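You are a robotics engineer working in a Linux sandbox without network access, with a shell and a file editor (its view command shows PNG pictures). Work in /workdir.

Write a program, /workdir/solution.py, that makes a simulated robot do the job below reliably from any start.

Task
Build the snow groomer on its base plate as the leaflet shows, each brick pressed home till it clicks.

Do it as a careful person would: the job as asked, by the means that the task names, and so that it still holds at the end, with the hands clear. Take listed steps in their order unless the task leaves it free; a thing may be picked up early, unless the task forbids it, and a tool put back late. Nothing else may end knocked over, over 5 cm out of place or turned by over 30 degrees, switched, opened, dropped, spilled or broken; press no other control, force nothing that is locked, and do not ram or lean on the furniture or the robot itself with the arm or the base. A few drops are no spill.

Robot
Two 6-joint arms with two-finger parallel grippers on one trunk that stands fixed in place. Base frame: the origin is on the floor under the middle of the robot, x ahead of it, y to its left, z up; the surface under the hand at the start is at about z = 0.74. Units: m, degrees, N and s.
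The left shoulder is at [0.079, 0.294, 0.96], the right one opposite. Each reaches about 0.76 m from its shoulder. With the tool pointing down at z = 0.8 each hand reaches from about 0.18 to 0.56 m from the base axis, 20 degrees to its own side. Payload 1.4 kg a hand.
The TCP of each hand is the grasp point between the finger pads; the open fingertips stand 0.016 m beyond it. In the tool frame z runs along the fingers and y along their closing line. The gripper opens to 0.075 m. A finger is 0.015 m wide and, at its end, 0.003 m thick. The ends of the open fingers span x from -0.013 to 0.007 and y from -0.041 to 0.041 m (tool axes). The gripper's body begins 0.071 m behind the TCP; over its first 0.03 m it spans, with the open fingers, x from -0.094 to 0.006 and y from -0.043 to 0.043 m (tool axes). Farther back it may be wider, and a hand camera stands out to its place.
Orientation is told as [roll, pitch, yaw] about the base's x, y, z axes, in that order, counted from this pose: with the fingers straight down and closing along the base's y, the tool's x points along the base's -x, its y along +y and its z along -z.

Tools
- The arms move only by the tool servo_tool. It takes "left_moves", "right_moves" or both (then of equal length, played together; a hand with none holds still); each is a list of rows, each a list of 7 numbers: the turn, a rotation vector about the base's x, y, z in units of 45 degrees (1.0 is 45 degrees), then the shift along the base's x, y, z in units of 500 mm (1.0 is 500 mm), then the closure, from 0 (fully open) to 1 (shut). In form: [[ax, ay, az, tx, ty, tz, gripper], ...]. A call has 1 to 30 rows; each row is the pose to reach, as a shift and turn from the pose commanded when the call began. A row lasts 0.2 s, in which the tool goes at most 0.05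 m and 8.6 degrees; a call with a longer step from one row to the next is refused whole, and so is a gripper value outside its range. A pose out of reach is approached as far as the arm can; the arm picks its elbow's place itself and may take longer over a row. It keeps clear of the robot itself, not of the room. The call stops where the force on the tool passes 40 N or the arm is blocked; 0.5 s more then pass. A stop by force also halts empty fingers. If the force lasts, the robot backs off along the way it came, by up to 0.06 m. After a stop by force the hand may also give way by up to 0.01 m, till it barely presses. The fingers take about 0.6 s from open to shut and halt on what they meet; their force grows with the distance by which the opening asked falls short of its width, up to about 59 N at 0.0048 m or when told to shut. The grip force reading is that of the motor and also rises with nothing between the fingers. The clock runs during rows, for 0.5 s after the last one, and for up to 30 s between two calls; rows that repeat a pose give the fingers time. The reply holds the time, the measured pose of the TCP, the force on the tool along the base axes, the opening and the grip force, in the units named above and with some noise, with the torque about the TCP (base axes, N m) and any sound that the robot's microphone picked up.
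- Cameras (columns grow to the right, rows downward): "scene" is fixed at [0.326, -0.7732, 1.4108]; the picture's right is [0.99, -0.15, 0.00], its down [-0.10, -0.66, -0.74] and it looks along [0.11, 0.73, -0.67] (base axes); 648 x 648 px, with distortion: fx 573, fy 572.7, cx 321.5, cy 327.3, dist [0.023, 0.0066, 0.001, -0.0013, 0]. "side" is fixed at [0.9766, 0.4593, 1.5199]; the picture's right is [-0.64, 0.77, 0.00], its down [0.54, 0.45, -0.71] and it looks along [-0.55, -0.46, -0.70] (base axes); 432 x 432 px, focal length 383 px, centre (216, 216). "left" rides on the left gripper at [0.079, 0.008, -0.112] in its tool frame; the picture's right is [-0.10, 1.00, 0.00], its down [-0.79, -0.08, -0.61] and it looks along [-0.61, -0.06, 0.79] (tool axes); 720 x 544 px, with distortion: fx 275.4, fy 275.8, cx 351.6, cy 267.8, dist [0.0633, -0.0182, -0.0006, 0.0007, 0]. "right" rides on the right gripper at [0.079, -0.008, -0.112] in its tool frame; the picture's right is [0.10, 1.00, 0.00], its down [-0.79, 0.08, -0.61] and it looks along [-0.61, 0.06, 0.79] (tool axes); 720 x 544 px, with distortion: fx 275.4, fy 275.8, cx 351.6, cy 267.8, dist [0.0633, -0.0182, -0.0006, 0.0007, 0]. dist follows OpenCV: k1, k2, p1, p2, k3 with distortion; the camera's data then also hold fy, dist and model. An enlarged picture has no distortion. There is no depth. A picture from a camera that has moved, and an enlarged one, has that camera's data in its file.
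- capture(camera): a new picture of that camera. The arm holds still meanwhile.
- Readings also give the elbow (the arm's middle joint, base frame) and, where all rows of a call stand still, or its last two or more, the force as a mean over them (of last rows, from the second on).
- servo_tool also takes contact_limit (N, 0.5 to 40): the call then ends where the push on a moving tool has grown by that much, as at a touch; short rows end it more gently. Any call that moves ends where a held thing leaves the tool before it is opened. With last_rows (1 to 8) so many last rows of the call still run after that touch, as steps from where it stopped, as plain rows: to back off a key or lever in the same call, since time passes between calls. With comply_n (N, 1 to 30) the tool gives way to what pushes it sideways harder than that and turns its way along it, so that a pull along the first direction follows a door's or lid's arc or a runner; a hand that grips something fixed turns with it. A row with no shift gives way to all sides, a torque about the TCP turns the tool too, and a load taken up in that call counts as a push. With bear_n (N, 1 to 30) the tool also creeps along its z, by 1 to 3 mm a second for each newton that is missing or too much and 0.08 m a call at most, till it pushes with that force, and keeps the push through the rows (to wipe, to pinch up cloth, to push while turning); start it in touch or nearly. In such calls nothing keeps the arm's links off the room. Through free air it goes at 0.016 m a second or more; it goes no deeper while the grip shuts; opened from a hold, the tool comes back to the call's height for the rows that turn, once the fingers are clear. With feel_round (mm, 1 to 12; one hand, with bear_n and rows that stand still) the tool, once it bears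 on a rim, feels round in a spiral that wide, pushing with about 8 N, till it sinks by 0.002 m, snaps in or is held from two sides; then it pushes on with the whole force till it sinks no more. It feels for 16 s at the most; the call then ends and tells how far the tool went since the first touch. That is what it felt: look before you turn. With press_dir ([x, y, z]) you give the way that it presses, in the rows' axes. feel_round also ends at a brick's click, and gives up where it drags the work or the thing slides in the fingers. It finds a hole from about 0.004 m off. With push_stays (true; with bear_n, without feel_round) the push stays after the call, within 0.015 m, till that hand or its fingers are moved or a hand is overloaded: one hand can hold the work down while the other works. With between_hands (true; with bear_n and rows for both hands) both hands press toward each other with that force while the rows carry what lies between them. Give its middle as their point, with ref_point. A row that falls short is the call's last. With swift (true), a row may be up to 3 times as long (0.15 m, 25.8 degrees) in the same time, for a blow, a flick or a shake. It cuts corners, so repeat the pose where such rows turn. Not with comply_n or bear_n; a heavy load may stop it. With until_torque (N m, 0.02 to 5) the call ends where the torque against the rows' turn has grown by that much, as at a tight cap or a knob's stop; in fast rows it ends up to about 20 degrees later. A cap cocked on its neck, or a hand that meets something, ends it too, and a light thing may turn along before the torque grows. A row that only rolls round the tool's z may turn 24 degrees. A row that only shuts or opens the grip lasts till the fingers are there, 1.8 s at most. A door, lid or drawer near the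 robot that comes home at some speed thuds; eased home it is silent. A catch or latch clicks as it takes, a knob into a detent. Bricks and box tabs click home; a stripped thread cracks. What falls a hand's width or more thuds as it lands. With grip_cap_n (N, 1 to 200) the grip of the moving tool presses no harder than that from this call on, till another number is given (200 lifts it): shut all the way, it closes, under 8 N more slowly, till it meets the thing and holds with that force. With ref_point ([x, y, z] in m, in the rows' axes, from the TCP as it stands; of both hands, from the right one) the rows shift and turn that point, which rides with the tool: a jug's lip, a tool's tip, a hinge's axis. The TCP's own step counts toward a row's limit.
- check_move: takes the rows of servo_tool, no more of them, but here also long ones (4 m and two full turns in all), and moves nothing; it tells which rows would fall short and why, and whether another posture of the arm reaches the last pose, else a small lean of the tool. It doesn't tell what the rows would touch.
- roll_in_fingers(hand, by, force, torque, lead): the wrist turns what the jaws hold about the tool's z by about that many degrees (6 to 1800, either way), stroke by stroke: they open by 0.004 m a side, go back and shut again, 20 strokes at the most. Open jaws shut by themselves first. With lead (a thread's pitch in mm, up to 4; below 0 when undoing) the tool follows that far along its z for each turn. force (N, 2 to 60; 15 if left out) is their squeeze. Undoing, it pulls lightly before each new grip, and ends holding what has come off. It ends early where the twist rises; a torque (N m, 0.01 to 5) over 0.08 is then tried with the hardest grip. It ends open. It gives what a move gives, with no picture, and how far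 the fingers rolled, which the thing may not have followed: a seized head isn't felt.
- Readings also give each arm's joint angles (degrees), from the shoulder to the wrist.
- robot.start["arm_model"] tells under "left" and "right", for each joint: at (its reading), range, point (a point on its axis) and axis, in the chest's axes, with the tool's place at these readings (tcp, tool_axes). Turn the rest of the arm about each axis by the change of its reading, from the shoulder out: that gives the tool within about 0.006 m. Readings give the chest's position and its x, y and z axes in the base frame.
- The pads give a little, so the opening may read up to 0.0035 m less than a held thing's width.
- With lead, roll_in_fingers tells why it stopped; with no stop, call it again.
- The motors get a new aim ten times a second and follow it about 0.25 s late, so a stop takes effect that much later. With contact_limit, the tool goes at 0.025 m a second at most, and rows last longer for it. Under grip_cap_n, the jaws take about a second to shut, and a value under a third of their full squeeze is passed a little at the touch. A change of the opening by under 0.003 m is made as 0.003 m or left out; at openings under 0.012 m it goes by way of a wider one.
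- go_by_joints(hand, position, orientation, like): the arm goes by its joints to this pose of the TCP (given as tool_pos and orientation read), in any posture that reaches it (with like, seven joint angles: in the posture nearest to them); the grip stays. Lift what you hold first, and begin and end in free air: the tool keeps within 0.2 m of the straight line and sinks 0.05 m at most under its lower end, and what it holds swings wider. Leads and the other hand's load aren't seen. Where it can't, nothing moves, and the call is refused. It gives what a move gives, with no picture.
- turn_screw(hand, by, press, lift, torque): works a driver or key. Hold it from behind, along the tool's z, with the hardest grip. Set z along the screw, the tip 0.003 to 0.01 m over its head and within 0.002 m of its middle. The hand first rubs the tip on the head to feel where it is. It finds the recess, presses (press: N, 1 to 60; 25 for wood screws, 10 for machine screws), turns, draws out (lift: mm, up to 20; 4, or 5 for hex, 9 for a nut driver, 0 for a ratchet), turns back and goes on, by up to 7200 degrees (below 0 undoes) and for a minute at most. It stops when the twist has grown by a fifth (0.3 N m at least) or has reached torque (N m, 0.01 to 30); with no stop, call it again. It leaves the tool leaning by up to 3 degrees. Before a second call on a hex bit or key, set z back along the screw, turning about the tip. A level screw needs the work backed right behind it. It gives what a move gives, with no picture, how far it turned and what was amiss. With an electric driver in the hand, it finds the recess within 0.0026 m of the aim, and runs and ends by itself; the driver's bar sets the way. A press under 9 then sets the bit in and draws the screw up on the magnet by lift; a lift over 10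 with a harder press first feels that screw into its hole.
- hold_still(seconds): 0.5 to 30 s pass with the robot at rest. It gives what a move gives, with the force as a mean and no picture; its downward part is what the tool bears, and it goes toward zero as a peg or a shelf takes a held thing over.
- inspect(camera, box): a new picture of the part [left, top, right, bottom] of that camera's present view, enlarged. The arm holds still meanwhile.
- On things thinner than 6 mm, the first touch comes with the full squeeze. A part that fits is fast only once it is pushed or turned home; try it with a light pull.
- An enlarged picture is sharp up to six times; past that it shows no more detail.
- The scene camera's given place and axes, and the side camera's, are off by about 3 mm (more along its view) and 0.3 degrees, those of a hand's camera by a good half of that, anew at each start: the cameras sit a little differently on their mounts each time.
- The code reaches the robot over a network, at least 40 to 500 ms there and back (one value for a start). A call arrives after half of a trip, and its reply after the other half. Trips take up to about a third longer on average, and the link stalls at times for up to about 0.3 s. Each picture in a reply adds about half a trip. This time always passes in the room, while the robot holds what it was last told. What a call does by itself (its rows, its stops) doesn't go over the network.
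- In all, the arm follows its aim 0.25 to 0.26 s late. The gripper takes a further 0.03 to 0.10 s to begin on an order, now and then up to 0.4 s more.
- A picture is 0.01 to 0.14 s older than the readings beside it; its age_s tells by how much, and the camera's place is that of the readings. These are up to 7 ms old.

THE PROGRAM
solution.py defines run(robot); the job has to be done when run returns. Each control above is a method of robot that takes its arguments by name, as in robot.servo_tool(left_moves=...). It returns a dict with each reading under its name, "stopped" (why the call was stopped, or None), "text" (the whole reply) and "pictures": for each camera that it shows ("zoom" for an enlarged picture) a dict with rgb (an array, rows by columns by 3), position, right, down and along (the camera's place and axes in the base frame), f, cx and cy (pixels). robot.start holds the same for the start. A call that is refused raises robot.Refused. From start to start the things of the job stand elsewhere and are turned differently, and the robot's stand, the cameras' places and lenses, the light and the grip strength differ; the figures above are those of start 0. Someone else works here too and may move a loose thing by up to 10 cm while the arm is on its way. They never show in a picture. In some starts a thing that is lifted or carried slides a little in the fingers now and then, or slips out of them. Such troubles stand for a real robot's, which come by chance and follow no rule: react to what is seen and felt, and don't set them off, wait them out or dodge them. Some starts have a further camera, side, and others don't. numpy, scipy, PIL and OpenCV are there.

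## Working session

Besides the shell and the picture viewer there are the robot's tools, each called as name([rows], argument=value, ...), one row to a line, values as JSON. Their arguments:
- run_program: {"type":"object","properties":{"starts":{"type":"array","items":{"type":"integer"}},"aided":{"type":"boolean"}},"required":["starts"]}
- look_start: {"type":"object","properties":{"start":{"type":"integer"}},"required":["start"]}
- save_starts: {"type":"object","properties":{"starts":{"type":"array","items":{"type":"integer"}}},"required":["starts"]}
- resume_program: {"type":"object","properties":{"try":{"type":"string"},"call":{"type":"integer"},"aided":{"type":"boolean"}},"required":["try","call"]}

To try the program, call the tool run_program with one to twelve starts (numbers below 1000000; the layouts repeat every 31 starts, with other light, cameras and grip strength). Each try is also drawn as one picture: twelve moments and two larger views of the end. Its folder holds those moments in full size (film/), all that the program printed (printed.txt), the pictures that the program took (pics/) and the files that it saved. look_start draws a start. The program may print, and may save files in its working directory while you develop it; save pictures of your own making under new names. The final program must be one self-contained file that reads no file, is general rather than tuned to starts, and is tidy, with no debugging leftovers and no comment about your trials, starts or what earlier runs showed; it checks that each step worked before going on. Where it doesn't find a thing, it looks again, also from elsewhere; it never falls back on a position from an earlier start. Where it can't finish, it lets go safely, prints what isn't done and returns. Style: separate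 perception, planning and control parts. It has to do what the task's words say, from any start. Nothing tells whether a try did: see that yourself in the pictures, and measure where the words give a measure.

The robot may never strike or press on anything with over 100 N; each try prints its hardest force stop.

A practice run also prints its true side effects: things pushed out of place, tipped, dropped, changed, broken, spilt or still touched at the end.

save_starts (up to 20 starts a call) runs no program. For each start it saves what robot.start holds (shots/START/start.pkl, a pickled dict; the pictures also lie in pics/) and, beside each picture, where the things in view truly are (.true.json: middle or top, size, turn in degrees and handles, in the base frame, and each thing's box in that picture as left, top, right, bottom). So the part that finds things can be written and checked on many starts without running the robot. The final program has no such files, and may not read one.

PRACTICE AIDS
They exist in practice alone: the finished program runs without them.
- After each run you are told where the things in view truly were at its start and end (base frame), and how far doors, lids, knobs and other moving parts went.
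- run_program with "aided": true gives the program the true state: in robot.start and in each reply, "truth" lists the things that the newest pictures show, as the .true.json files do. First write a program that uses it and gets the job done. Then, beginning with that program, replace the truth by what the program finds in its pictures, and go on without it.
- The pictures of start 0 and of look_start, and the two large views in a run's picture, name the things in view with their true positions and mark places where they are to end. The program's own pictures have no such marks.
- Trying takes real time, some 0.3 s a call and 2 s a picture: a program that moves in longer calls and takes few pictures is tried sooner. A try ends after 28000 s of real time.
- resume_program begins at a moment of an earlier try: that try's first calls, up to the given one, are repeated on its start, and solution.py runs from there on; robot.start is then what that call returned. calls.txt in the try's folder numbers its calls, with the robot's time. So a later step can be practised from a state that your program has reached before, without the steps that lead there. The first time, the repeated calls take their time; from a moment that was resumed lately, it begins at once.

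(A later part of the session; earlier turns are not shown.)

```bash
cd /workdir; cat src/e_calib.py src/f_plan.py
```

```text
# ======================================================================================
# Perception: where the hands truly are
# ======================================================================================

class ArmModel:
    """How a hand and its camera differ from the motor readings.

    The values are the joints' offsets, their sag, the camera's mount, and the TCP's error in a middle posture.
    The last is small, since the readings are zeroed there."""

    USUAL = np.r_[np.radians([0, -0.2, 0.6, 0, 0, 0, 0.6, 0, 0.7]), np.zeros(9)]
    SPREAD = np.r_[np.radians([0.6, 0.4, 0.6, 3.5, 2.5, 2.5, 0.3, 0.5, 0.4]), [0.002] * 3, [0.003] * 3, [0.0015] * 3]
    STRAIGHT = np.radians(12)       # the least bend of the elbow

    def __init__(self, kinematics, mount):
        self.kinematics, self.mount, self.base = kinematics, mount, kinematics.base
        self.middle = kinematics.inverse(frame((self.base[0] + 0.35, self.base[1], TABLE + 0.15), TOOL_DOWN))
        self.adopt(self.USUAL)
        self.leeway = np.array([0.05, 0.05, 0.03, 0.1, 0.1, 0.2])
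        self.tips = None        # the middle between the fingertips in the camera's frame

    def adopt(self, values):
        self.values, forward = values, self.kinematics.forward
        self.shift = values[15:] - (forward(self.middle + self.offsets(self.middle)) - forward(self.middle))[:3, 3]
        self.true_mount = self.mount @ twist(values[9:15])

    def offsets(self, q):
        """True joint angles less read ones."""
        upper, fore, hand = np.moveaxis(np.sin(np.cumsum((q - self.kinematics.zero)[..., 1:4], -1)), -1, 0)
        sag = np.stack([0 * hand, upper + 0.6 * fore - 1.2, fore - 0.9, hand, 0 * hand, 0 * hand], -1)
        return self.values[:6] + sag * np.r_[0, self.values[6:9], 0, 0]

    def shift_at(self, azimuth, bend):
        """It is the joints that make the shift, so it differs toward a stretched elbow."""
        out, link, half = outward(azimuth), self.kinematics.upper, np.maximum(bend, self.STRAIGHT) / 2
        along = out @ self.shift
        made = 2 * link * (np.cos(half - along / (2 * link * np.sin(half))) - np.cos(half))
        return self.shift + out * (made - along)[..., None]

    def forward(self, q):
        """The true pose of the tool at these readings."""
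        q = q + self.offsets(q)
        azimuth, _, bend = (q - self.kinematics.zero)[:3]
        return shifted(self.kinematics.forward(q), self.shift_at(azimuth, bend))

    def correction(self, q):
        """Takes the read tool pose at these joint angles to the true one."""
        return self.forward(q) @ inv(self.kinematics.forward(q))

    def solve(self, pose):
        """For a true pose or a stack of them: the readings, the true joint angles and the bend left in the elbow."""
        kinematics = self.kinematics
        true = kinematics.inverse(pose)
        azimuth, _, bend = np.moveaxis((true - kinematics.zero)[..., :3], -1, 0)
        left = np.sqrt(np.maximum(bend ** 2 + 8 * (outward(azimuth) @ self.shift) / kinematics.upper, 0))
        q = kinematics.inverse(shifted(pose, -self.shift_at(azimuth, (bend + left) / 2)))
        return q - self.offsets(q - self.offsets(q)), true, np.minimum(bend, left)

    def joints(self, pose):
        """The readings that go with a true pose or a stack of them; NaN where out of reach."""
        return self.solve(pose)[0]

    def margin(self, pose):
        """How far, in degrees, the pose is from a joint's end or a stretched elbow."""
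        read, true, bend = self.solve(pose)
        room = np.minimum(np.minimum(read, true) - self.kinematics.low, self.kinematics.high - np.maximum(read, true))
        return np.nan_to_num(np.degrees(np.minimum(room.min(-1), bend - self.STRAIGHT)), nan=-90.0)


def finger_corner(view, guess):
    """The pixel of a finger's corner, or None unless it stands out as a dark wedge against plain ground."""
    grey = cv2.getRectSubPix(view.rgb.mean(2).astype(np.float32), (41, 41), tuple(guess))
    patch = cv2.resize(grey, None, fx=5, fy=5, interpolation=cv2.INTER_CUBIC)
    finger, ground = np.percentile(patch[150:], 10), np.median(patch[:100])
    dark = regions(patch < (finger + ground) / 2)
    if not dark or ground < 1.5 * finger:
        return None
    column, row = pixels_of(dark[0]).T
    corner = np.array([column[row < row.min() + 12].mean(), row.min()])
    distance = np.linalg.norm(np.stack(np.meshgrid(*[np.arange(205)] * 2), -1) - corner, axis=2)
    around = patch[(distance < 35) & ~morph(dark[0], cv2.MORPH_DILATE, 21)]
    if abs(corner - 102).max() > 50 or not 0.24 < dark[0][distance < 35].mean() < 0.36:
        return None
    return guess + (corner - 102) / 5 if np.percentile(around, 97) < 1.35 * np.percentile(around, 3) else None


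def find_fingertips(views, mount, opening):
    """The middle between the open fingers' corners in the camera's frame, or None."""
    lens, across, rays = views[0], np.array([0, (opening + FINGER[0, 3]) / 2, 0]), []
    for side in (-1, 1):
        guess = lens.pixels(apply(inv(mount), FINGER_POINT + side * across))
        corners = [c for c in (finger_corner(view, guess) for view in views) if c is not None]
        if not corners:
            return None
        rays.append(np.r_[(np.median(corners, axis=0) - lens.c) / lens.f, 1])
    depths = np.linalg.lstsq(np.c_[-rays[0], rays[1]], 2 * across @ mount[:3, :3], rcond=None)[0]
    middle = depths @ rays / 2
    return middle if np.linalg.norm(apply(mount, middle) - FINGER_POINT) < 0.012 else None


@dataclass
class Sighting:
    """The base plate's pose in a hand camera's frame, with the arm's readings at that moment."""
    model: ArmModel
    q: np.ndarray
    read: np.ndarray
    plate: np.ndarray

    def seen(self):
        return self.model.correction(self.q) @ self.read @ self.model.true_mount @ self.plate


def scatter(sightings, plate):
    """How far from that pose the worst quarter of the sightings put the plate."""
    return np.percentile([gap(s.seen(), plate)[0] for s in sightings], 75)


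def calibrate(sightings):
    """Fits the arms' errors so that all sightings show one level plate, and returns its pose."""
    arms = list(dict.fromkeys(s.model for s in sightings))

    def unpack(x):
        for arm, values in zip(arms, x[4:].reshape(len(arms), -1)):
            arm.adopt(values)
        return upright(*x[:4])

    def misfit(x):
        plate = unpack(x)
        terms = [(arm.values - arm.USUAL) / arm.SPREAD for arm in arms] + [[(plate[2, 3] - TABLE) / 0.01]]
        for s in sightings:
            shift = 0.0007 + 0.002 * np.linalg.norm(s.plate[:3, 3])
            terms.append(untwist(inv(plate) @ s.seen()) / np.r_[[shift] * 3, [0.004] * 3])
        for arm in arms:
            if arm.tips is not None:
                terms.append((apply(arm.true_mount, arm.tips) - FINGER_POINT) / 0.0002)
        return np.concatenate(terms)

    guess = sightings[0].seen()
    start = np.concatenate([[*guess[:2, 3], TABLE, yaw_of(guess)]] + [arm.values for arm in arms])
    return unpack(least_squares(misfit, start, x_scale=0.003, loss="soft_l1", f_scale=2.0, max_nfev=25).x)


# ======================================================================================
# Planning: what is where, and how much room it leaves
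# ======================================================================================

@dataclass(eq=False)
class Brick:
    shape: Shape
    pose: np.ndarray
    shades: list = field(default_factory=list)
    astray: bool = False        # it doesn't stand upright on the mat


class Mat:
    """The part of the table that has been seen to be bare mat, with the holes that things make filled in."""

    CELL = 0.005

    def __init__(self):
        axes = [np.arange(low, high, self.CELL) for low, high in WORK_AREA.T]
        self.cells = np.stack(np.meshgrid(*axes, indexing="ij"), -1)
        self.seen = np.zeros(self.cells.shape[:2], bool)
        self.inset = np.zeros(self.seen.shape)

    def add(self, view, colours, table):
        points = np.dstack([self.cells, np.full(self.seen.shape, table)])
        pixels = view.project(points)
        self.seen |= morph(view.inside(pixels) & view.at(colours.mat, pixels), cv2.MORPH_OPEN, 3)
        whole = morph(np.pad(self.seen, 40), cv2.MORPH_CLOSE, 0.17 / self.CELL)
        self.inset = cv2.distanceTransform(whole.astype(np.uint8), cv2.DIST_L2, 5)[40:-40, 40:-40] * self.CELL

    def depth(self, points):
        """How far inside the mat's edge the points are."""
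        index = np.round((points[..., :2] - WORK_AREA[0]) / self.CELL).astype(int).clip(0, np.array(self.seen.shape) - 1)
        return self.inset[index[..., 0], index[..., 1]]


class World:
    """What the robot knows of the table and the things on it."""

    def __init__(self):
        self.table, self.mat = TABLE, Mat()
        self.plate, self.plate_lost = None, False
        self.loose, self.built, self.in_hand = [], [], None
        self.dropped = []       # bricks that got away, with the poses that they last had

    def model(self, without=None):
        """The plate and what is built on it, in the plate's frame."""
        return alone(BASE_PLATE) + [(seat.shape, seat.pose) for seat in self.built if seat is not without]

    def bricks(self, without=None):
        return [(brick.shape, brick.pose) for brick in self.loose if brick is not without]

    def things(self, without=None):
        model = [] if self.plate is None else [(shape, self.plate @ pose) for shape, pose in self.model(without)]
        return model + self.bricks(without)

    def to_build(self):
        return [seat for seat in LEAFLET if seat not in self.built]

    def missing(self):
        """The shapes that are still needed and whose places aren't known."""
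        shapes = [seat.shape for seat in self.to_build()]
        for brick in filter(None, self.loose + [self.in_hand]):
            shapes.remove(brick.shape)
        return shapes

    def add(self, finds):
        """Takes in the finds that stand for missing bricks, best first."""
        for find in sorted(finds, key=lambda find: -find.score):
            fitting = [shape for shape in self.missing() if alike(shape, find.shape)]
            if fitting and all(gap(brick.pose, find.pose)[0] > 0.014 for brick in self.loose):
                self.loose.append(Brick(fitting[0], self.level(find.pose), [find.shade]))
        self.name_by_shade()

    def lookalikes(self):
        """The loose bricks that only their shade tells apart."""
        return [brick for brick in self.loose if alike(brick.shape, GREY_2X4)]

    def name_by_shade(self):
        bricks = self.lookalikes()
        shapes = [shape for shape in self.missing() + [brick.shape for brick in bricks] if alike(shape, GREY_2X4)]
        if bricks:
            misfit = np.subtract.outer([np.median(b.shades) for b in bricks], [SHADES[s.colour] for s in shapes]) ** 2
            for i, j in zip(*linear_sum_assignment(misfit * [[min(len(b.shades), 5)] for b in bricks])):
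                bricks[i].shape = shapes[j]

    def level(self, pose):
        """The pose as it must be for a thing that stands on the table."""
        return upright(*pose[:2, 3], self.table, yaw_of(pose))

    def bears(self, shape, pose):
        """Whether a brick with this pose would rest on the table or on something that stands there."""
        points = apply(pose, shape.points[shape.on_body])
        return -0.003 < max(Blocks(self.things()).lift(points, 1e-4), self.table - points[:, 2].min()) < 0.007

    def place(self, brick, pose):
        """Notes where a brick lies."""
        corners = apply(inv(self.plate) @ pose, brick.shape.corners)
        brick.astray = tilt_of(pose) > 0.12 or (abs(corners[:, :2]) < BASE_PLATE.half - 0.003).all(1).any()
        brick.pose = pose if brick.astray else self.level(pose)


class Blocks:
    """Upright boxes that stand for things, two for each: one for its body and one for its studs."""

    def __init__(self, things):
        rows = []
        for shape, pose in things:
            if tilt_of(pose) < 0.08:
                low, high = shape.studs.min(0), shape.studs.max(0)
                x, y, top = apply(pose, (low + high) / 2)
                rows.append([*pose[:2, 3], yaw_of(pose), *shape.half, top])
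                rows.append([x, y, yaw_of(pose), *((high - low)[:2] / 2 + STUD_RADIUS), top + STUD_HEIGHT])
            else:
                points = apply(pose, shape.outline)
                centre, sides, angle = cv2.minAreaRect(points[:, :2].astype(np.float32))
                rows += [[*centre, np.radians(angle), sides[0] / 2, sides[1] / 2, points[:, 2].max()]] * 2
        rows = np.array(rows).reshape(-1, 6)
        self.centre, self.yaw, self.half, self.top = rows[:, :2], rows[:, 2], rows[:, 3:5], rows[:, 5]

    def beside(self, points):
        """The level distance from each point to each box."""
        x, y = np.moveaxis(points[..., None, :2] - self.centre, -1, 0)
        cos, sin = np.cos(self.yaw), np.sin(self.yaw)
        return np.hypot(np.maximum(abs(x * cos + y * sin) - self.half[:, 0], 0),
                        np.maximum(abs(y * cos - x * sin) - self.half[:, 1], 0))

    def room(self, points):
        """The distance, sideways or upward, from each point to each box."""
        return np.maximum(self.beside(points), points[..., 2:] - self.top)

    def lift(self, points, aside):
        """How far the points have to rise to be over every box that is within `aside` of them."""
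        return np.where(self.beside(points) < aside, self.top - points[:, 2:], -1).max(initial=-1)


@functools.lru_cache(None)
def footing(shape):
    """Points all round the underside of a shape."""
    return shape.points[shape.on_body & (shape.points[:, 2] < 0.001)][::2]


def route(arm, start, goal, points, world, over):
    """Poses that take the hand up, across and down; `points` ride with the tool and pass over all things."""
    ends = arm.joints(np.array([start, goal]))
    if np.isnan(ends).any():
        return [goal]
    count = 1 + int(max(gap(start, goal)[0] / 0.025, np.degrees(abs(ends[1] - ends[0]).max()) / 6))
    blocks, poses, needed = Blocks(world.things()), [], world.table + BRICK + STUD_HEIGHT + over
    for share in np.linspace(0, 1, count + 1):
        pose = arm.forward(ends[0] + share * (ends[1] - ends[0]))
        pose[2, 3] = start[2, 3] + share * (goal - start)[2, 3]
        swept = apply(pose, points)
        poses.append((pose, swept[:, 2].min()))
        needed = max(needed, swept[:, 2].min() + blocks.lift(swept, 0.02) + over)
    across = [within_reach(arm, raised(pose, max(0, needed - lowest))) for pose, lowest in poses]
    return across[:1] + across + across[-1:] + [goal]


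def within_reach(arm, pose):
    """The pose itself, or the nearest one toward the arm's base that the arm reaches."""
    inward = unit(np.r_[arm.base - pose[:2, 3], 0])
    for distance in np.arange(0, 0.05, 0.004):
        if arm.margin(shifted(pose, inward * distance)) > 0:
            return shifted(pose, inward * distance)
    return pose


def stance(arm, azimuth, radius, height, tilt, spin=0):
    """A tool pose given round the arm's base; angles in degrees."""
    azimuth, tilt, spin = np.radians([azimuth, tilt, spin])
    position = np.r_[arm.base + radius * np.array([np.cos(azimuth), np.sin(azimuth)]), TABLE + height]
    return frame(position, tool_rotation(azimuth, tilt) @ turn(UP * spin))


def calibration_poses(arm, plate, count):
    """Poses of widely differing joint angles from which the hand's camera has a clear view of the plate."""
    inward = -np.sign(arm.base[1])
    poses = np.array([stance(arm, inward * azimuth, *rest) for azimuth in (-25, 0, 20, 40)
                      for rest in itertools.product((0.22, 0.33, 0.44), (0.14, 0.24), (-15, 5, 25, 45), range(-90, 91, 30))])
    corners, good = apply(plate, BASE_PLATE.corners), []
    for pose in poses[arm.margin(poses) > 10]:
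        camera = pose @ arm.true_mount
        x, y, z = apply(inv(camera), corners).T
        sight = camera[:3, 3] - plate[:3, 3]
        if (z > 0.05).all() and (abs(x / z) < 1.0).all() and (abs(y / z + 0.5) < 0.33).all() \
                and unit(sight)[2] > 0.4 and apply(pose, HAND)[:, 2].min() > TABLE + 0.12:
            good.append(pose)
    if not good:
        return []
    joints = arm.joints(np.array(good)) * [1, 1, 1, 1, 1, 0.4]
    chosen = [int(np.argmin([np.linalg.norm((pose - plate)[:3, 3]) for pose in good]))]
    while len(chosen) < min(count, len(good)):
        chosen.append(int(np.linalg.norm(joints[:, None] - joints[chosen], axis=2).min(1).argmax()))
    return [good[i] for i in sorted(chosen, key=lambda i: joints[i, 5])]
```

```bash
cd /workdir; cat src/g_grasps.py
```

```text
# ======================================================================================
# Planning: how to hold a brick
# ======================================================================================

TILTS = (-30, -20, -10, 0, 10, 20, 30, 35, 40, 45, 50, 55)
PAD = box_points((-0.0075, 0, TIP - 0.03), (0.007, 0, TIP), 0.001)
STUD_PAIR = PITCH + 2 * STUD_RADIUS


@dataclass(eq=False)
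class Grasp:
    pose: np.ndarray            # the tool in the brick's frame once the fingers are shut
    approach: np.ndarray        # the same before they shut; a brick that is taken askew turns in them
    width: float
    opening: float
    cost: float
    pressing: float             # the further cost of pressing the brick home with it
    touch: bool                 # the fingertips are set down on a face before they shut

    @property
    def bearing(self):
        return tuple(np.round(self.approach[:3, :3], 2).flat)

    @property
    def release(self):
        return min(self.opening, self.width + 0.006)


def finger_pose(tilt, low, top):
    """The tool with its lowest corner at `low` and the part of its pads below `top` centred on the origin."""
    rotation = tool_rotation(0, np.radians(tilt))
    pad = PAD @ rotation.T
    z = low - pad[:, 2].min()
    return frame((-pad[pad[:, 2] + z <= top, 0].mean(), 0, z), rotation)


def make_grasp(heading, place, tilt, low, top, width, spare, cost, pressing, touch, skew=0):
    centre, fingers = upright(0, 0, 0, heading) @ frame((*place, 0)), finger_pose(tilt, low, top)
    opening = min(OPEN, width / np.cos(skew) + 0.02 * abs(np.tan(skew)) + spare)
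    pressing += 0.5 * (tilt / 10) ** 2 + 3 * (abs(tilt) > 20) if abs(tilt) <= 30 else np.inf
    return Grasp(centre @ fingers, centre @ upright(0, 0, 0, skew) @ fingers, width, opening,
                 cost + (tilt / 40) ** 2, pressing, touch)


def far_grasps(shape, heading, length, width, top):
    """Grasps for a brick at the end of the arm's reach: by its near end, or askew."""
    cost, least = 0.5 * (width > 0.05) + (top < shape.height), 0.003 if top > LIP else 0.0015
    tall = top > LIP and (shape.form != "slope" or np.cos(heading) > 0.5)
    for tilt, low in [(45, least), (50, least), (53, least)] + ([(56, 0.009)] if tall else []):
        tips = apply(finger_pose(tilt, low, top), PAD)
        ahead = tips[tips[:, 2] <= top, 0].max()
        end = 0.006 if shape.form == "round" else 0.012 - length / 2
        yield make_grasp(heading, (end - ahead, 0), tilt, low, top, width, 0.02, cost + 1.2, np.inf, False)
        for skew in np.radians([-30, -15, 15, 30]) if width < 0.05 and shape.form != "round" else ():
            along = min(0, end + width / 2 * abs(np.tan(skew)) + 0.003 - ahead)
            yield make_grasp(heading, (along, 0), tilt, low, top, width, 0.014, cost + 2 + 4 * abs(skew), np.inf, False, skew)


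def side_grasps(shape):
    for heading in np.arange(0, 2 * np.pi - 0.01, np.pi / (6 if shape.form == "round" else 2)):
        lengthwise = abs(np.cos(heading)) > 0.5
        length, width = 2 * (shape.half if lengthwise else shape.half[::-1])
        top = LIP if shape.form == "slope" and not lengthwise else shape.height
        if width > OPEN - 0.008:
            continue
        ends = [0] + [side * (length / 2 - 0.012) for side in (-1, 1) if length > 0.05]
        for tilt, low, along, spare in itertools.product(TILTS, (0.004, 0.0085) if top > LIP else (0.0015,), ends, (0.02, 0.01)):
            cost = 0.4 * (spare < 0.015) + 0.5 * (width > 0.05) + 0.2 * (low > 0.005) + 20 * abs(along) + (top < shape.height)
            pressing = np.inf if along or top < shape.height else 0
            yield make_grasp(heading, (along, 0), tilt, low, top, width, spare, cost, pressing, False)
        yield from far_grasps(shape, heading, length, width, top)


def stud_grasps(shape):
    """Grasps across two rows of studs: upright fingers span two studs of each row, tilted ones take one."""
    for heading in np.arange(4) * np.pi / 2:
        studs = np.round(apply(upright(0, 0, 0, -heading), shape.studs)[:, :2], 4)
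        columns, rows = np.unique(studs[:, 0]), np.unique(studs[:, 1])
        for tilt in TILTS:
            stops = columns if abs(tilt) > 10 else (columns[1:] + columns[:-1]) / 2
            for place in itertools.product(stops, (rows[1:] + rows[:-1]) / 2):
                off = np.linalg.norm(place)
                if shape is BASE_PLATE or off < 0.02:
                    yield make_grasp(heading, place, tilt, shape.height, shape.height + STUD_HEIGHT, STUD_PAIR, 0.004,
                                     1.5 + 10 * off + 2 * (len(rows) > 2), 0 if off < 0.001 else np.inf, True)


def pinches(shape):
    """Grasps by the nearest stud alone, which reach farthest of all."""
    for heading, tilt in itertools.product(np.radians(np.arange(0, 360, 15)), (53, 56.5, 59.5)):
        stud = min(apply(upright(0, 0, 0, -heading), shape.studs)[:, :2], key=lambda stud: stud[0])
        yield make_grasp(heading, stud, tilt, shape.height, shape.height + STUD_HEIGHT, 2 * STUD_RADIUS, 0.0045, 8, np.inf, True)


@functools.lru_cache(None)
def grasps_of(shape):
    found = [] if shape is BASE_PLATE else [*side_grasps(shape), *pinches(shape)]
    found += stud_grasps(shape) if shape in (BASE_PLATE, RED_2X6, RED_PLATE) else ()
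    return [grasp for grasp in found if apply(grasp.pose, HAND)[:, 2].min() > 0.008]


@functools.lru_cache(None)
def pokes_at(seat):
    """Ways to press on a built brick with shut fingertips, in the plate's frame: a list for each spot, the middle first."""
    shape, top = seat.shape, seat.shape.height + STUD_HEIGHT
    x, rows = shape.studs[:, 0].mean(), np.unique(shape.studs[:, 1])
    pokes = [make_grasp(heading, (0, 0), tilt, top, top + 0.002, 0, 0, (tilt / 20) ** 2, 0, True)
             for heading in np.arange(8) * np.pi / 4 for tilt in TILTS if -10 <= tilt <= 35]
    spots = [seat.pose @ frame((x, y, 0)) for y in [0] + [row for row in sorted(rows, key=abs) if abs(row) > PITCH]]
    return [[replace(poke, pose=spot @ poke.pose, approach=spot @ poke.pose) for poke in pokes] for spot in spots]


def reach_margin(arm, poses):
    """How far these poses, and those a little over them, are from the ends of the arm's reach."""
    return np.minimum(arm.margin(poses), arm.margin(raised(poses, 0.04)))


def reach_cost(arm, poses):
    margin = reach_margin(arm, poses)
    return np.where(margin > 3.5, (np.maximum(18 - margin, 0) / 8) ** 2, np.inf)


def spare_room(blocks, pose, grasp, opening):
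    """For each thing, how much more room it leaves the hand than that needs; the need grows away from the tips."""
    points = hand_points(grasp.width, opening)
    need = 0.001 + 0.05 * (TIP - points[:, 2:])
    room = blocks.room(apply(raised(pose, 0.0015 * grasp.touch), points)) - need
    return room.min(0).reshape(-1, 2).min(1)


def crowding(spare):
    return float(((0.01 - spare.clip(0, 0.01)) / 0.01).max(initial=0) ** 2) * 2


@functools.lru_cache(None)
def built_before(seat):
    return Blocks(alone(BASE_PLATE) + [(s.shape, s.pose) for s in LEAFLET[:LEAFLET.index(seat)]])


@functools.lru_cache(None)
def seat_grasps(seat):
    """The grasps that can press a brick home at this seat, as (grasp, the brick's place on the plate, cost)."""
    found = []
    for grasp in grasps_of(seat.shape):
        for place in seat.pose @ seat.shape.turns if np.isfinite(grasp.pressing) else ():
            spare = spare_room(built_before(seat), place @ grasp.pose, grasp, grasp.release).min()
            if spare > 0:
                found.append((grasp, place, grasp.pressing + 0.7 * (1 - min(spare / 0.002, 1))))
    return found


def one_per_bearing(options, bearing, cost):
    """The cheapest of the options for each bearing, cheapest first."""
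    best = {}
    for option in sorted(options, key=cost):
        best.setdefault(bearing(option), option)
    return list(best.values())


# ======================================================================================
# Planning: what to do next
# ======================================================================================

RELAY = 3.0     # the cost of setting a brick down and taking it up again


@dataclass
class Hold:
    """A way to take a thing; the bricks in `blockers` have to be moved first."""
    cost: float
    arm: ArmModel
    grasp: Grasp
    blockers: list = field(default_factory=list)


@dataclass
class Step:
    """Take the brick to the goal: a pose on the table or, with a seat, on the plate. With no brick, drag the plate."""
    cost: float
    hold: Hold
    brick: Brick
    goal: np.ndarray
    seat: Seat = None


def cheapest(steps):
    return min(filter(None, steps), key=lambda step: step.cost, default=None)


def plate_path(start, goal, count):
    """Poses from the start to one goal or to each of a stack of them."""
    goal = np.asarray(goal)[..., None, :, :]
    share = np.linspace(0, 1, count)
    yaw = yaw_of(start) + share * wrap(np.arctan2(goal[..., 1, 0], goal[..., 0, 0]) - yaw_of(start))
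    return level_poses(start[:3, 3] + share[:, None] * (goal - start)[..., :3, 3], yaw)


def level_poses(positions, yaws):
    positions, yaws = np.broadcast_arrays(positions, np.asarray(yaws)[..., None])
    poses = np.zeros(positions.shape[:-1] + (4, 4))
    poses[..., 0, 0] = poses[..., 1, 1] = np.cos(yaws[..., 0])
    poses[..., 1, 0], poses[..., 0, 1] = np.sin(yaws[..., 0]), -np.sin(yaws[..., 0])
    poses[..., :3, 3], poses[..., 2, 2], poses[..., 3, 3] = positions, 1, 1
    return poses


def carried(poses, points):
    """The points as they lie for each pose of a stack."""
    return points @ np.swapaxes(poses[..., :3, :3], -1, -2) + poses[..., None, :3, 3]


class Planner:
    """Chooses the next step: bring the plate within reach, clear a brick away, bring one nearer or build it in."""

    YAWS = np.radians(np.arange(0, 360, 15))

    def __init__(self, arms, world):
        self.arms, self.world = arms, world
        self.site = None        # where the plate is to be dragged
        self.arrived = False    # it has been there
        self.shunned = {}       # further costs of bearings that failed, by (arm, shape, bearing)
        self.bad_spots = NO_POINTS    # where a brick couldn't be set down

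    def shun(self, step):
        key = (step.hold.arm, step.brick and step.brick.shape, step.hold.grasp.bearing)
        self.shunned[key] = self.shunned.get(key, 0) + 1.0

    def next_step(self):
        """The next step, or None if there is no way on."""
        step = None
        if self.site is not None and (self.at_site() or not self.arrived):
            step = self.step_for_site()
        if step is None:
            self.site, self.arrived = self.choose_site(), False
            step = None if self.site is None else self.step_for_site()
        return step

    def at_site(self):
        return (gap(self.site, self.world.plate) < (0.015, 0.15)).all()

    def step_for_site(self):
        world = self.world
        for brick in world.loose:
            if brick.astray:
                return self.unblocked(self.clear(brick))
        if not self.at_site():
            return self.toward_site()
        self.site, self.arrived = world.plate, True
        seat = world.to_build()[0]
        steps = [self.fetch(brick, seat) for brick in world.loose if brick.shape is seat.shape]
        return self.unblocked(cheapest(steps))

    def spots(self, step):
        axes = [np.arange(low, high, step) for low, high in WORK_AREA.T]
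        return np.stack(np.meshgrid(*axes, [self.world.table], indexing="ij"), -1).reshape(-1, 3)

    def distance(self, points):
        """From the nearest arm's base."""
        return np.min([np.linalg.norm(points[..., :2] - arm.base, axis=-1) for arm in self.arms], axis=0)

    # ---- the plate

    def building_cost(self, plates):
        total = np.zeros(len(plates))
        for seat in self.world.to_build():
            alive, best = np.flatnonzero(np.isfinite(total)), np.full(len(plates), np.inf)
            options = [option for option in seat_grasps(seat) if np.allclose(option[1], seat.pose)]
            for grasp, place, cost in one_per_bearing(options, lambda o: o[0].bearing, lambda o: o[0].cost + o[2]):
                for arm in self.arms:
                    near = alive[(np.linalg.norm(plates[alive, :2, 3] - arm.base, axis=1) < 0.62)
                                 & (best[alive] > grasp.cost + cost)]
                    best[near] = np.minimum(best[near], grasp.cost + cost + reach_cost(arm, plates[near] @ place @ grasp.pose))
            total += best
        return total

    def in_the_way(self, sites):
        """For each site, which loose bricks the plate would come too near on its way there."""
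        paths, found = plate_path(self.world.plate, sites, 7), []
        for brick in self.world.loose:
            points = apply(brick.pose, brick.shape.corners[::1 + 3 * (brick.shape.form == "round")])
            local = (np.r_[points, [points.mean(0)]] - paths[..., None, :3, 3]) @ paths[..., :3, :3]
            apart = np.linalg.norm((abs(local[..., :2]) - BASE_PLATE.half).clip(0), axis=-1).min(-1)
            found.append(apart.min(-1) < np.minimum(0.02, apart[..., 0] - 0.003))
        return np.array(found, bool).reshape(-1, len(sites)).T

    def choose_site(self):
        """The pose of the plate that weighs easy building best against the work of getting it there."""
        plate, spots = self.world.plate, self.spots(0.02)
        spots = spots[(np.linalg.norm(spots - plate[:3, 3], axis=1) < 0.35) & (self.distance(spots) < 0.56)
                      & (self.world.mat.depth(spots) > BASE_PLATE.half[1])]
        sites = level_poses(spots[:, None], self.YAWS).reshape(-1, 4, 4)
        sites = sites[abs(wrap(np.arctan2(sites[:, 1, 0], sites[:, 0, 0]) - yaw_of(plate))) < np.radians(95)]
        depth = self.world.mat.depth(carried(plate_path(plate, sites, 7), footing(BASE_PLATE)[::8])).min(-1)
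        sites = np.r_[[plate], sites[(depth[:, -1] > 0.012) & (depth.min(1) >= np.minimum(0.01, depth[:, 0] - 0.004))]]
        swing = np.linalg.norm((sites - plate)[:, :3, 0], axis=1)
        cost = 10 * np.linalg.norm((sites - plate)[:, :3, 3], axis=1) + swing + 0.6 * RELAY * self.in_the_way(sites).sum(1)
        cost[1:] += RELAY
        ends = [np.eye(4)] + [upright(0, 0, 0, np.pi)] * (not self.world.built)
        costs = np.array([cost + self.building_cost(sites @ end) for end in ends])
        end, index = np.unravel_index(costs.argmin(), costs.shape)
        self.world.plate = plate @ ends[end]
        return sites[index] @ ends[end] if np.isfinite(costs.min()) else None

    def swept(self):
        """Points that the plate will pass over."""
        points = box_points((*-BASE_PLATE.half, 0), (*BASE_PLATE.half, 0), 0.025)
        return carried(plate_path(self.world.plate, self.site, 7), points).reshape(-1, 3)

    def toward_site(self):
        world = self.world
        bricks = list(itertools.compress(world.loose, self.in_the_way(self.site[None])[0]))
        if bricks:
            return self.unblocked(cheapest(map(self.clear, bricks)))
        path, grasps, options = plate_path(world.plate, self.site, 9), grasps_of(BASE_PLATE), []
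        for arm in self.arms:
            costs = np.maximum.accumulate(reach_cost(arm, path @ np.array([g.pose for g in grasps])[:, None]), axis=1)
            for grasp, cost in zip(grasps, costs):
                last = np.isfinite(cost).sum() - 1
                if last > 1:
                    options.append((cost[last] + grasp.cost + 3 * (len(path) - 1 - last)
                                    + self.shunned.get((arm, None, grasp.bearing), 0), arm, grasp, last))
        built, loose = Blocks(world.model()[1:]), Blocks(world.bricks())
        for cost, arm, grasp, last in sorted(options, key=lambda option: option[0]):
            if spare_room(built, grasp.pose, grasp, grasp.opening).min(initial=1) > 0.003 and all(
                    spare_room(loose, pose @ grasp.pose, grasp, grasp.opening).min(initial=1) > 0.003 for pose in path[:last + 1]):
                return Step(cost, Hold(cost, arm, grasp), None, path[last])

    # ---- the bricks

    def obstacles(self, brick):
        """Blocks for all other things, and a function that turns the room among them into a cost and blockers."""
        blocks, others = Blocks(self.world.things(brick)), [b for b in self.world.loose if b is not brick]
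        fixed = len(self.world.model())

        def judge(pose, grasp, opening, among=slice(None)):
            spare = spare_room(blocks, pose, grasp, opening)
            blockers = list(itertools.compress(others, spare[fixed:] < 0.001))
            if spare[:fixed][among].min(initial=1) < 0:
                return np.inf, []
            return crowding(np.r_[spare[:fixed][among], spare[fixed:]]) + 1.5 * RELAY * len(blockers), blockers

        return blocks, judge

    def holds(self, brick):
        grasps, judge, found = grasps_of(brick.shape), self.obstacles(brick)[1], []
        poses = brick.pose @ np.array([grasp.approach for grasp in grasps])
        for arm in self.arms:
            for grasp, pose, cost in zip(grasps, poses, reach_cost(arm, poses)):
                if np.isfinite(cost):
                    more, blockers = judge(pose, grasp, grasp.opening)
                    cost += more + grasp.cost + self.shunned.get((arm, brick.shape, grasp.bearing), 0)
                    found += [Hold(cost, arm, grasp, blockers)] * bool(np.isfinite(cost))
        return found

    def seatings(self, seat):
        """The ways to press a brick home with the plate at its site: (cost, place) by (arm, grasp)."""
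        options, found = seat_grasps(seat), {}
        poses = self.site @ np.array([place @ grasp.pose for grasp, place, _ in options])
        for arm in self.arms:
            for (grasp, place, cost), more in zip(options, reach_cost(arm, poses)):
                if cost + more < found.get((arm, grasp), [np.inf])[0]:
                    found[arm, grasp] = cost + more, place
        return found

    def fetch(self, brick, seat):
        """The brick's next step on its way to the seat."""
        holds, seatings, steps = self.holds(brick), self.seatings(seat), []
        judge = self.obstacles(brick)[1]
        for hold in holds:
            if (hold.arm, hold.grasp) in seatings:
                cost, place = seatings[hold.arm, hold.grasp]
                more, blockers = judge(self.site @ place @ hold.grasp.pose, hold.grasp, hold.grasp.release, slice(0))
                both = Hold(hold.cost, hold.arm, hold.grasp, hold.blockers + blockers)
                steps.append(Step(hold.cost + cost + more, both, brick, place, seat))
        if min([step.cost for step in steps], default=np.inf) > RELAY:
            steps.append(self.relay(brick, holds, seatings, NO_POINTS))
        return cheapest(steps)

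    def clear(self, brick, keep_out=NO_POINTS, holds=None):
        """A step that takes the brick off the plate's way and the given points, to where it is handy later."""
        seat = next(seat for seat in self.world.to_build() if seat.shape is brick.shape)
        return self.relay(brick, holds or self.holds(brick), self.seatings(seat), keep_out, haste=0.3)

    def unblocked(self, step, keep_out=NO_POINTS, depth=3):
        """The step itself, or one that moves a brick that is in its way."""
        if not step or not step.hold.blockers:
            return step
        grasp, poses = step.hold.grasp, [step.brick.pose] + ([self.site @ step.goal] if step.seat else [])
        points = np.vstack([apply(pose @ grasp.approach, hand_points(grasp.width, grasp.opening)) for pose in poses])
        keep_out = np.r_[keep_out, points[points[:, 2] < self.world.table + 0.045]]
        steps = [self.clear(brick, keep_out) for brick in step.hold.blockers] if depth else []
        return self.unblocked(cheapest(steps), keep_out, depth - 1)

    def free_spots(self, brick, blocks, keep_out):
        """Spots on the mat with room for the brick, and what their crowding costs."""
        spots = self.spots(0.02)
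        spots = spots[(self.world.mat.depth(spots) > brick.shape.radius + 0.012) & (self.distance(spots) < 0.6)]
        taken = np.r_[keep_out, self.bad_spots, self.swept()]
        apart = np.minimum(blocks.beside(spots).min(1),
                           np.linalg.norm(spots[:, None, :2] - taken[:, :2], axis=2).min(1) - 0.015) - brick.shape.radius
        free = apart > 0.012
        return spots[free], 2 * (1 - np.minimum(apart[free] / 0.045, 1)) ** 2

    def relay(self, brick, holds, seatings, keep_out, haste=1.0):
        """The best step that sets the brick down elsewhere; `haste` weighs how handy it then lies for its seat."""
        blocks, judge = self.obstacles(brick)
        spots, crowded = self.free_spots(brick, blocks, keep_out)
        poses = level_poses(spots[:, None], self.YAWS).reshape(-1, 4, 4)
        finals = one_per_bearing(seatings, lambda key: (key[0], key[1].bearing), lambda key: seatings[key][0] + key[1].cost)
        if not len(poses) or not finals:
            return None
        onward = 2.5 * RELAY + 40 * np.maximum(np.linalg.norm(poses[:, :2, 3] - finals[0][0].base, axis=1) - 0.42, 0)
        after = np.full(len(poses), -1)
        for index, (arm, grasp) in enumerate(finals[:40]):
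            least = seatings[arm, grasp][0] + grasp.cost
            near = np.flatnonzero((np.linalg.norm(poses[:, :2, 3] - arm.base, axis=1) < 0.62) & (onward > least))
            cost = least + reach_cost(arm, poses[near] @ grasp.pose)
            after[near[cost < onward[near]]] = index
            onward[near] = np.minimum(onward[near], cost)
        base = RELAY + haste * onward + np.repeat(crowded, len(self.YAWS)) + 2 * np.linalg.norm((poses - brick.pose)[:, :2, 3], axis=1)
        best = None
        for hold in one_per_bearing(holds, lambda h: (h.arm, h.grasp.bearing), lambda h: h.cost)[:30]:
            near = np.flatnonzero((np.linalg.norm(poses[:, :2, 3] - hold.arm.base, axis=1) < 0.62)
                                  & (base + hold.cost < (best.cost if best else np.inf)))
            costs = base[near] + hold.cost + reach_cost(hold.arm, poses[near] @ hold.grasp.pose)
            for cost, index in sorted(zip(costs, near))[:40]:
                if cost >= (best.cost if best else np.inf):
                    break
                more, blockers = judge(poses[index] @ hold.grasp.pose, hold.grasp, hold.grasp.opening)
                if after[index] >= 0:
                    grasp = finals[after[index]][1]
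                    more += haste * judge(poses[index] @ grasp.pose, grasp, grasp.opening)[0]
                if not blockers and cost + more < (best.cost if best else np.inf):
                    best = Step(cost + more, hold, brick, poses[index])
        return best

    def set_aside(self, brick, hold):
        """A step that sets down the brick that is in a hand."""
        if self.site is None:
            self.site = self.choose_site()
        return None if self.site is None else self.clear(brick, holds=[hold])

    def tamps(self, seat):
        """For each free spot on a built brick, the best way to press there with shut fingertips."""
        blocks, plate, found = Blocks(self.world.things(seat)), self.world.plate, []
        for pokes in pokes_at(seat):
            free = [poke for poke in pokes if spare_room(blocks, plate @ poke.pose, poke, 0).min() > 0]
            holds = [Hold(poke.cost + reach_cost(arm, plate @ poke.pose), arm, poke) for poke in free for arm in self.arms]
            found.append(cheapest(hold for hold in holds if np.isfinite(hold.cost)))
        return list(filter(None, found))
```

```bash
cd /workdir; cat src/h_arm.py; cat src/j_job.py
```

```text
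# ======================================================================================
# Control: moving and looking with one arm
# ======================================================================================

class Mishap(Exception):
    """A step went wrong; what the world no longer knows has been struck from it."""


class OutOfReach(Mishap):
    """A closer look has shown that the step can't be taken as planned."""


class Link:
    """Passes calls to the robot and keeps its newest readings."""

    def __init__(self, robot):
        self.robot, self.readings = robot, dict(robot.start)
        self.clicks = self.pops = 0     # a brick clicks as it goes home and pops if it comes loose again

    @property
    def bricks_home(self):
        return self.clicks - self.pops

    def call(self, name, **arguments):
        try:
            reply = getattr(self.robot, name)(**arguments)
        except self.robot.Refused as refusal:
            raise Mishap(f"the robot refused a call: {refusal}") from None
        self.readings.update(reply)
        heard = str(reply.get("heard", ""))
        self.clicks += heard.count("click")
        self.pops += heard.count("pop")
        return reply


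def zoom_box(view, points, least, most_zoom=5.5):
    """A box of the view's proportions round these points, no smaller than `least` pixels across."""
    pixels = view.project(points).clip(0, view.size)
    low, high = pixels.min(0), pixels.max(0)
    share = np.clip(max(((high - low) / view.size).max(), least / view.size[0]), 1 / most_zoom, 1)
    half = view.size * share / 2
    middle = np.clip((low + high) / 2, half, view.size - half)
    return [int(round(edge)) for edge in np.r_[middle - half, middle + half]]


class Camera:
    def __init__(self, link, name):
        self.link, self.name = link, name
        self.lens = View(link.readings["pictures"][name])

    def look(self, points=None, least=0):
        """A new picture, enlarged round the points if any are given."""
        if points is None:
            return View(self.link.call("capture", camera=self.name)["pictures"][self.name])
        box = zoom_box(self.lens, points, least)
        return View(self.link.call("inspect", camera=self.name, box=box)["pictures"]["zoom"])


class Arm(Camera):
    """One arm and its camera. Poses given to it and told by it are true ones, as far as its errors are known."""

    ROW_SHIFT, ROW_TURN = 0.04, np.radians(7.5)
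    STIFFNESS = np.array([300, 300, 200, 12, 12, 12])       # of the joints' motors, N m to a radian

    def __init__(self, link, name):
        super().__init__(link, name)
        kinematics = Kinematics(link.readings["arm_model"][name], np.array(link.readings["chest position"]))
        self.model = ArmModel(kinematics, inv(self.read) @ self.lens.told)
        self.closure = 0.0

    def __repr__(self):
        return self.name + " hand"

    def reading(self, what):
        return self.link.readings[f"{self.name}_{what}"]

    @property
    def read(self):
        rotation = Rotation.from_euler("xyz", self.reading("orientation"), degrees=True).as_matrix()
        return frame(self.reading("tool_pos"), rotation @ TOOL_DOWN)

    @property
    def q(self):
        return np.radians(self.reading("joint angles"))[self.model.kinematics.used]

    @property
    def opening(self):
        return float(self.reading("opening"))

    @property
    def force(self):
        return np.array(self.reading("contact_force"))

    @property
    def pose(self):
        return self.model.correction(self.q) @ self.read

    def as_read(self, pose):
        """What the readings will tell when the hand truly has this pose."""
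        q = self.model.joints(pose)
        return inv(self.model.correction(self.q if np.isnan(q).any() else q)) @ pose

    def play(self, reads, **options):
        """Sends a list of read poses as the rows of one call."""
        now = self.read
        rows = [[*(np.degrees(rotvec(p[:3, :3] @ now[:3, :3].T)) / 45), *((p - now)[:3, 3] / 0.5), self.closure]
                for p in reads]
        return self.link.call("servo_tool", **{self.name + "_moves": np.array(rows).tolist()}, **options)

    def rows_through(self, reads, row_shift):
        rows, start = [], self.read
        for goal in reads:
            distance, angle = gap(start, goal)
            count = int(np.ceil(max(distance / row_shift, angle / self.ROW_TURN, 1e-9)))
            rows += [between(start, goal, k / count) for k in range(1, count + 1)]
            start = goal
        return rows

    def move(self, *goals, row_shift=ROW_SHIFT, **options):
        """Goes through the poses in straight lines; ends early where a call is stopped."""
        rows = self.rows_through([self.as_read(goal) for goal in goals], row_shift)
        while True:
            reply = self.play(rows[:30], **options)
            if len(rows) <= 30 or reply["stopped"] or "out of reach" in reply["text"]:
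                return reply
            rows = self.rows_through(rows[30:], row_shift * 1.01)

    def bear(self, force, rows, **options):
        """Creeps down, for so many rows, till it pushes with that force."""
        return self.play([self.read] * rows, bear_n=force, press_dir=(-UP).tolist(), **options)

    def press(self, force, point):
        """Pushes straight down through a point with about that force, while the hand rests on something.

        The motors are soft, so each joint is sent ahead by as much as its share of the load makes it give."""
        kinematics, q, push = self.model.kinematics, self.q, -force * UP
        torque = -np.array(self.reading("wrist_torque"))
        exerted = np.r_[-max(self.force[2], 0) * UP, torque]
        wanted = np.r_[push, torque + 0.8 * (np.cross(point - self.pose[:3, 3], push) - torque)]
        old, new = (q + kinematics.torques(q, wrench) / self.STIFFNESS for wrench in (exerted, wanted))
        step = displacement(kinematics.forward(old), kinematics.forward(new))
        count = max(4, int(np.linalg.norm(step[3:]) / self.ROW_TURN) + 1)
        return self.play([displaced(self.read, step * min(k / count, 1)) for k in range(1, count + 3)])

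    def set_opening(self, opening):
        """The opening that the next rows will ask for."""
        self.closure = float(np.clip(1 - opening / OPEN, 0, 1))

    def grip(self, opening, **options):
        self.set_opening(opening)
        return self.play([self.read], **options)

    def placed(self, view):
        """Puts a view of this hand's camera where it truly was."""
        view.tool = self.model.correction(view.q) @ view.read
        view.pose, view.leeway = view.tool @ self.model.true_mount, self.model.leeway
        return view

    def mounted(self, view):
        """Places a new view and marks what the hand hides in it."""
        mount = self.model.true_mount
        view.q, view.read = self.q, view.told @ inv(self.model.mount)
        self.placed(view)
        view.blockers = [hull_planes(apply(inv(mount), block)) for block in hand_blocks(self.opening, 0.001)]
        view.hand_mask = np.any([silhouette(view, apply(view.tool, block))
                                 for block in hand_blocks(self.opening, 0.004)], axis=0)
        return view

    def look(self, points=None, least=0):
        self.lens.pose = self.pose @ self.model.true_mount
        return self.mounted(super().look(points, least))


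# ======================================================================================
# The job
# ======================================================================================

class Job:
    PATIENCE = 16       # mishaps before it gives up

    def __init__(self, robot):
        link = Link(robot)
        self.world = World()
        self.hands = [Hand(link, name, self.world) for name in ("right", "left")]
        self.fixed = [Camera(link, name) for name in ("scene", "side") if name in robot.start["pictures"]]
        self.planner = Planner([hand.model for hand in self.hands], self.world)
        self.active = self.hands[0]
        self.given_up = 0       # clicks that are missing in spite of pressing

    def use(self, hand):
        """Gives the table to one hand, or to none."""
        for other in self.hands:
            if other is not hand:
                other.park()
        self.active = hand or self.active
        return hand

    def calibrate(self):
        """Each hand looks at the plate from several postures, which tells where it truly is for given readings."""
        world, sightings = self.world, []

        def sight(hand, pose, wides):
            hand.go(pose, 0.06)
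            wides.append(hand.look())
            found = find_plate(hand, wides[-1], world)
            if found:
                plate, view = found
                sightings.append(Sighting(hand.model, view.q, view.read, inv(view.pose) @ plate))
                world.plate = calibrate(sightings)
                world.table = world.plate[2, 3]
            return found

        views = [camera.lens for camera in self.fixed]
        for hand in self.hands:
            self.use(hand)
            wides, inward = [], -np.sign(hand.model.base[1])
            if not any(sight(hand, stance(hand.model, inward * azimuth, radius, 0.3, 25), wides)
                       for azimuth, radius in ((0, 0.22), (20, 0.3), (35, 0.36), (-15, 0.36))):
                raise Mishap(f"the {hand} finds no base plate")
            for pose in calibration_poses(hand.model, world.plate, 5):
                sight(hand, pose, wides)
            hand.model.tips = find_fingertips(wides, hand.model.mount, hand.opening)
            world.plate = calibrate(sightings)
            hand.model.leeway = np.array([0.03, 0.03, 0.01, 0.02, 0.02, 0.2])
            self.look_round(hand, stance(hand.model, 0, 0.22, 0.32, 22), own_side=True)
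            views += map(hand.placed, wides)
        if scatter(sightings, world.plate) > 0.005:
            raise Mishap("the sightings of the base plate don't agree")
        return views

    def compare_shades(self, views):
        """Glare and shadows mislead in any one view, so black, grey and white are told apart over many."""
        for view in views:
            for brick, shade in shades_in(view, self.world.lookalikes(), self.world.table).items():
                brick.shades.append(shade)
        self.world.name_by_shade()

    def look_round(self, camera, pose=None, own_side=False):
        """Brings the world up to date with what one camera sees."""
        world = self.world
        self.use(None if pose is None else camera)
        if pose is not None:
            camera.go(pose, 0.04)
        wide = camera.look()
        colours = Colours(wide, world.table)
        world.mat.add(wide, colours, world.table)
        if world.plate_lost:
            found = find_plate(camera, wide, world)
            if not found:
                return
            world.plate, world.plate_lost, self.planner.site = world.level(found[0]), False, None
        world.loose[:] = [brick for brick in world.loose if not is_gone(wide, colours, brick.shape, brick.pose)]
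        finds = find_bricks(camera, wide, colours, world, lambda spot: not own_side or spot[1] * camera.model.base[1] > -0.005)
        world.add(finds)

    def take_stock(self):
        """Looks from one place after another till the plate and all bricks that are still needed are found."""
        hands = sorted(self.hands, key=lambda hand: hand is not self.active)
        places = [(hand, stance(hand.model, 0, 0.22, 0.32, 22)) for hand in hands] + [(camera, None) for camera in self.fixed]
        places += [(hand, stance(hand.model, -np.sign(hand.model.base[1]) * azimuth, radius, height, tilt))
                   for radius, height, tilt in ((0.38, 0.24, 35), (0.24, 0.18, 5), (0.48, 0.16, 40))
                   for hand in hands for azimuth in (25, -5, -30)]
        for camera, pose in places:
            self.look_round(camera, pose)
            if not self.world.plate_lost and not self.world.missing():
                return

    def seek_dropped(self):
        """Looks for a brick that got away near where it last was."""
        world, hand = self.world, self.active
        brick = world.dropped.pop()
        hand.set_opening(OPEN)
        hand.rise(0.03)
        view = hand.look(apply(brick.pose, box_points((-0.07, -0.07, -0.04), (0.07, 0.07, 0))), 200)
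        for find in find_strays(view, brick.shape, brick.pose, world):
            if world.bears(brick.shape, find.pose):
                world.place(brick, find.pose)
                world.loose.append(brick)
                return

    def hand_for(self, hold):
        return self.use(next(hand for hand in self.hands if hand.model is hold.arm))

    def carry_out(self, step):
        hand = self.hand_for(step.hold)
        if step.brick is None:
            hand.drag(step.hold.grasp, step.goal)
            return
        hand.pick(step.brick, step.hold.grasp)
        if step.seat:
            Insertion(hand, step.seat, step.goal).run()
        else:
            self.put(hand, step.goal)

    def put(self, hand, goal):
        try:
            hand.put(goal)
        except Mishap:
            if hand.load:
                self.planner.bad_spots = np.r_[self.planner.bad_spots, [goal[:3, 3]]]
            raise

    def set_aside(self, hand):
        load = hand.load
        grasp = replace(load.grasp, pose=inv(load.held), approach=inv(load.held))
        load.brick.pose = self.world.level(hand.pose @ load.held)
        step = self.planner.set_aside(load.brick, Hold(0, hand.model, grasp))
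        if not step:
            raise Mishap(f"there is no room for the {load.brick.shape}")
        self.put(self.use(hand), step.goal)

    def press_home(self):
        """Presses on the newest brick and, if one has come loose, on the others too, till no click is missing."""
        built, link = self.world.built, self.active.link
        for seat in built[::-1] if link.pops or self.given_up else built[-1:]:
            for hold in self.planner.tamps(seat):
                if self.active.unclicked > 0:
                    self.hand_for(hold).tamp(hold.grasp)
            if self.active.unclicked > self.given_up and seat is built[-1]:
                self.active.check_seat(seat)
        self.given_up = max(self.active.unclicked, 0)

    def look_closer(self):
        """Makes sure of where the bricks for the next seat are; from afar they may seem out of reach."""
        for brick in [b for b in self.world.loose if b.shape is self.world.to_build()[0].shape]:
            hand = min(self.hands, key=lambda hand: np.linalg.norm(brick.pose[:2, 3] - hand.model.base))
            x, y = brick.pose[:2, 3] - hand.model.base
            self.use(hand).set_opening(OPEN)
            hand.go(stance(hand.model, np.degrees(np.arctan2(y, x)), np.clip(np.hypot(x, y) - 0.12, 0.25, 0.58), 0.11, 40))
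            hand.locate_brick(brick, brick.pose, 0.02)

    def recover(self, doubt):
        """Frees the hands and makes sure of where things are."""
        world = self.world
        if world.plate_lost:
            self.take_stock()
        for hand in self.hands:
            if hand.load:
                self.set_aside(hand)
        while world.dropped:
            self.seek_dropped()
        if doubt or any(seat.shape in world.missing() for seat in world.to_build()[:1]):
            self.take_stock()

    def plan(self):
        step = self.planner.next_step()
        if step is None:
            self.look_closer()
            step = self.planner.next_step()
        if step is None:
            self.world.loose[:] = [brick for brick in self.world.loose if not brick.astray]
        return step

    def build(self):
        world, doubt, mishaps, dead_ends = self.world, False, 0, 0
        for _ in range(150):
            step = None
            try:
                self.recover(doubt)
                doubt = False
                self.given_up = min(self.given_up, max(self.active.unclicked, 0))
                if self.active.unclicked > (self.given_up if world.to_build() else 0):
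                    self.press_home()
                if not world.to_build():
                    return
                step = self.plan()
                dead_ends = dead_ends + 1 if step is None else 0
                if step is None:
                    raise Mishap("no way on is seen")
                self.carry_out(step)
            except Mishap as mishap:
                print(mishap)
                doubt, mishaps = not isinstance(mishap, OutOfReach), mishaps + 1
                if step:
                    self.planner.shun(step)
                if mishaps > self.PATIENCE or dead_ends > 1:
                    return

    def prepare(self):
        for _ in range(3):
            try:
                views = self.calibrate()
                if self.world.missing():
                    self.take_stock()
                self.compare_shades(views)
                return True
            except Mishap as mishap:
                print(mishap)
        return False

    def finish(self):
        """Frees the hands, takes them away and tells what isn't done."""
        for hand in self.hands:
            try:
                if hand.load:
                    hand.lower(raised(hand.pose, self.world.table - (hand.pose @ hand.load.held)[2, 3]), 0)
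                    hand.put_down()
                hand.park()
            except Mishap as mishap:
                print(mishap)
        for seat in self.world.to_build():
            print(f"not done: the {seat.shape} of step {seat.step}")
        if self.active.unclicked > 0:
            print(f"not done: {self.active.unclicked} of the bricks on the plate didn't click")

    def run(self):
        if self.prepare():
            self.build()
        self.finish()


def run(robot):
    Job(robot).run()
```

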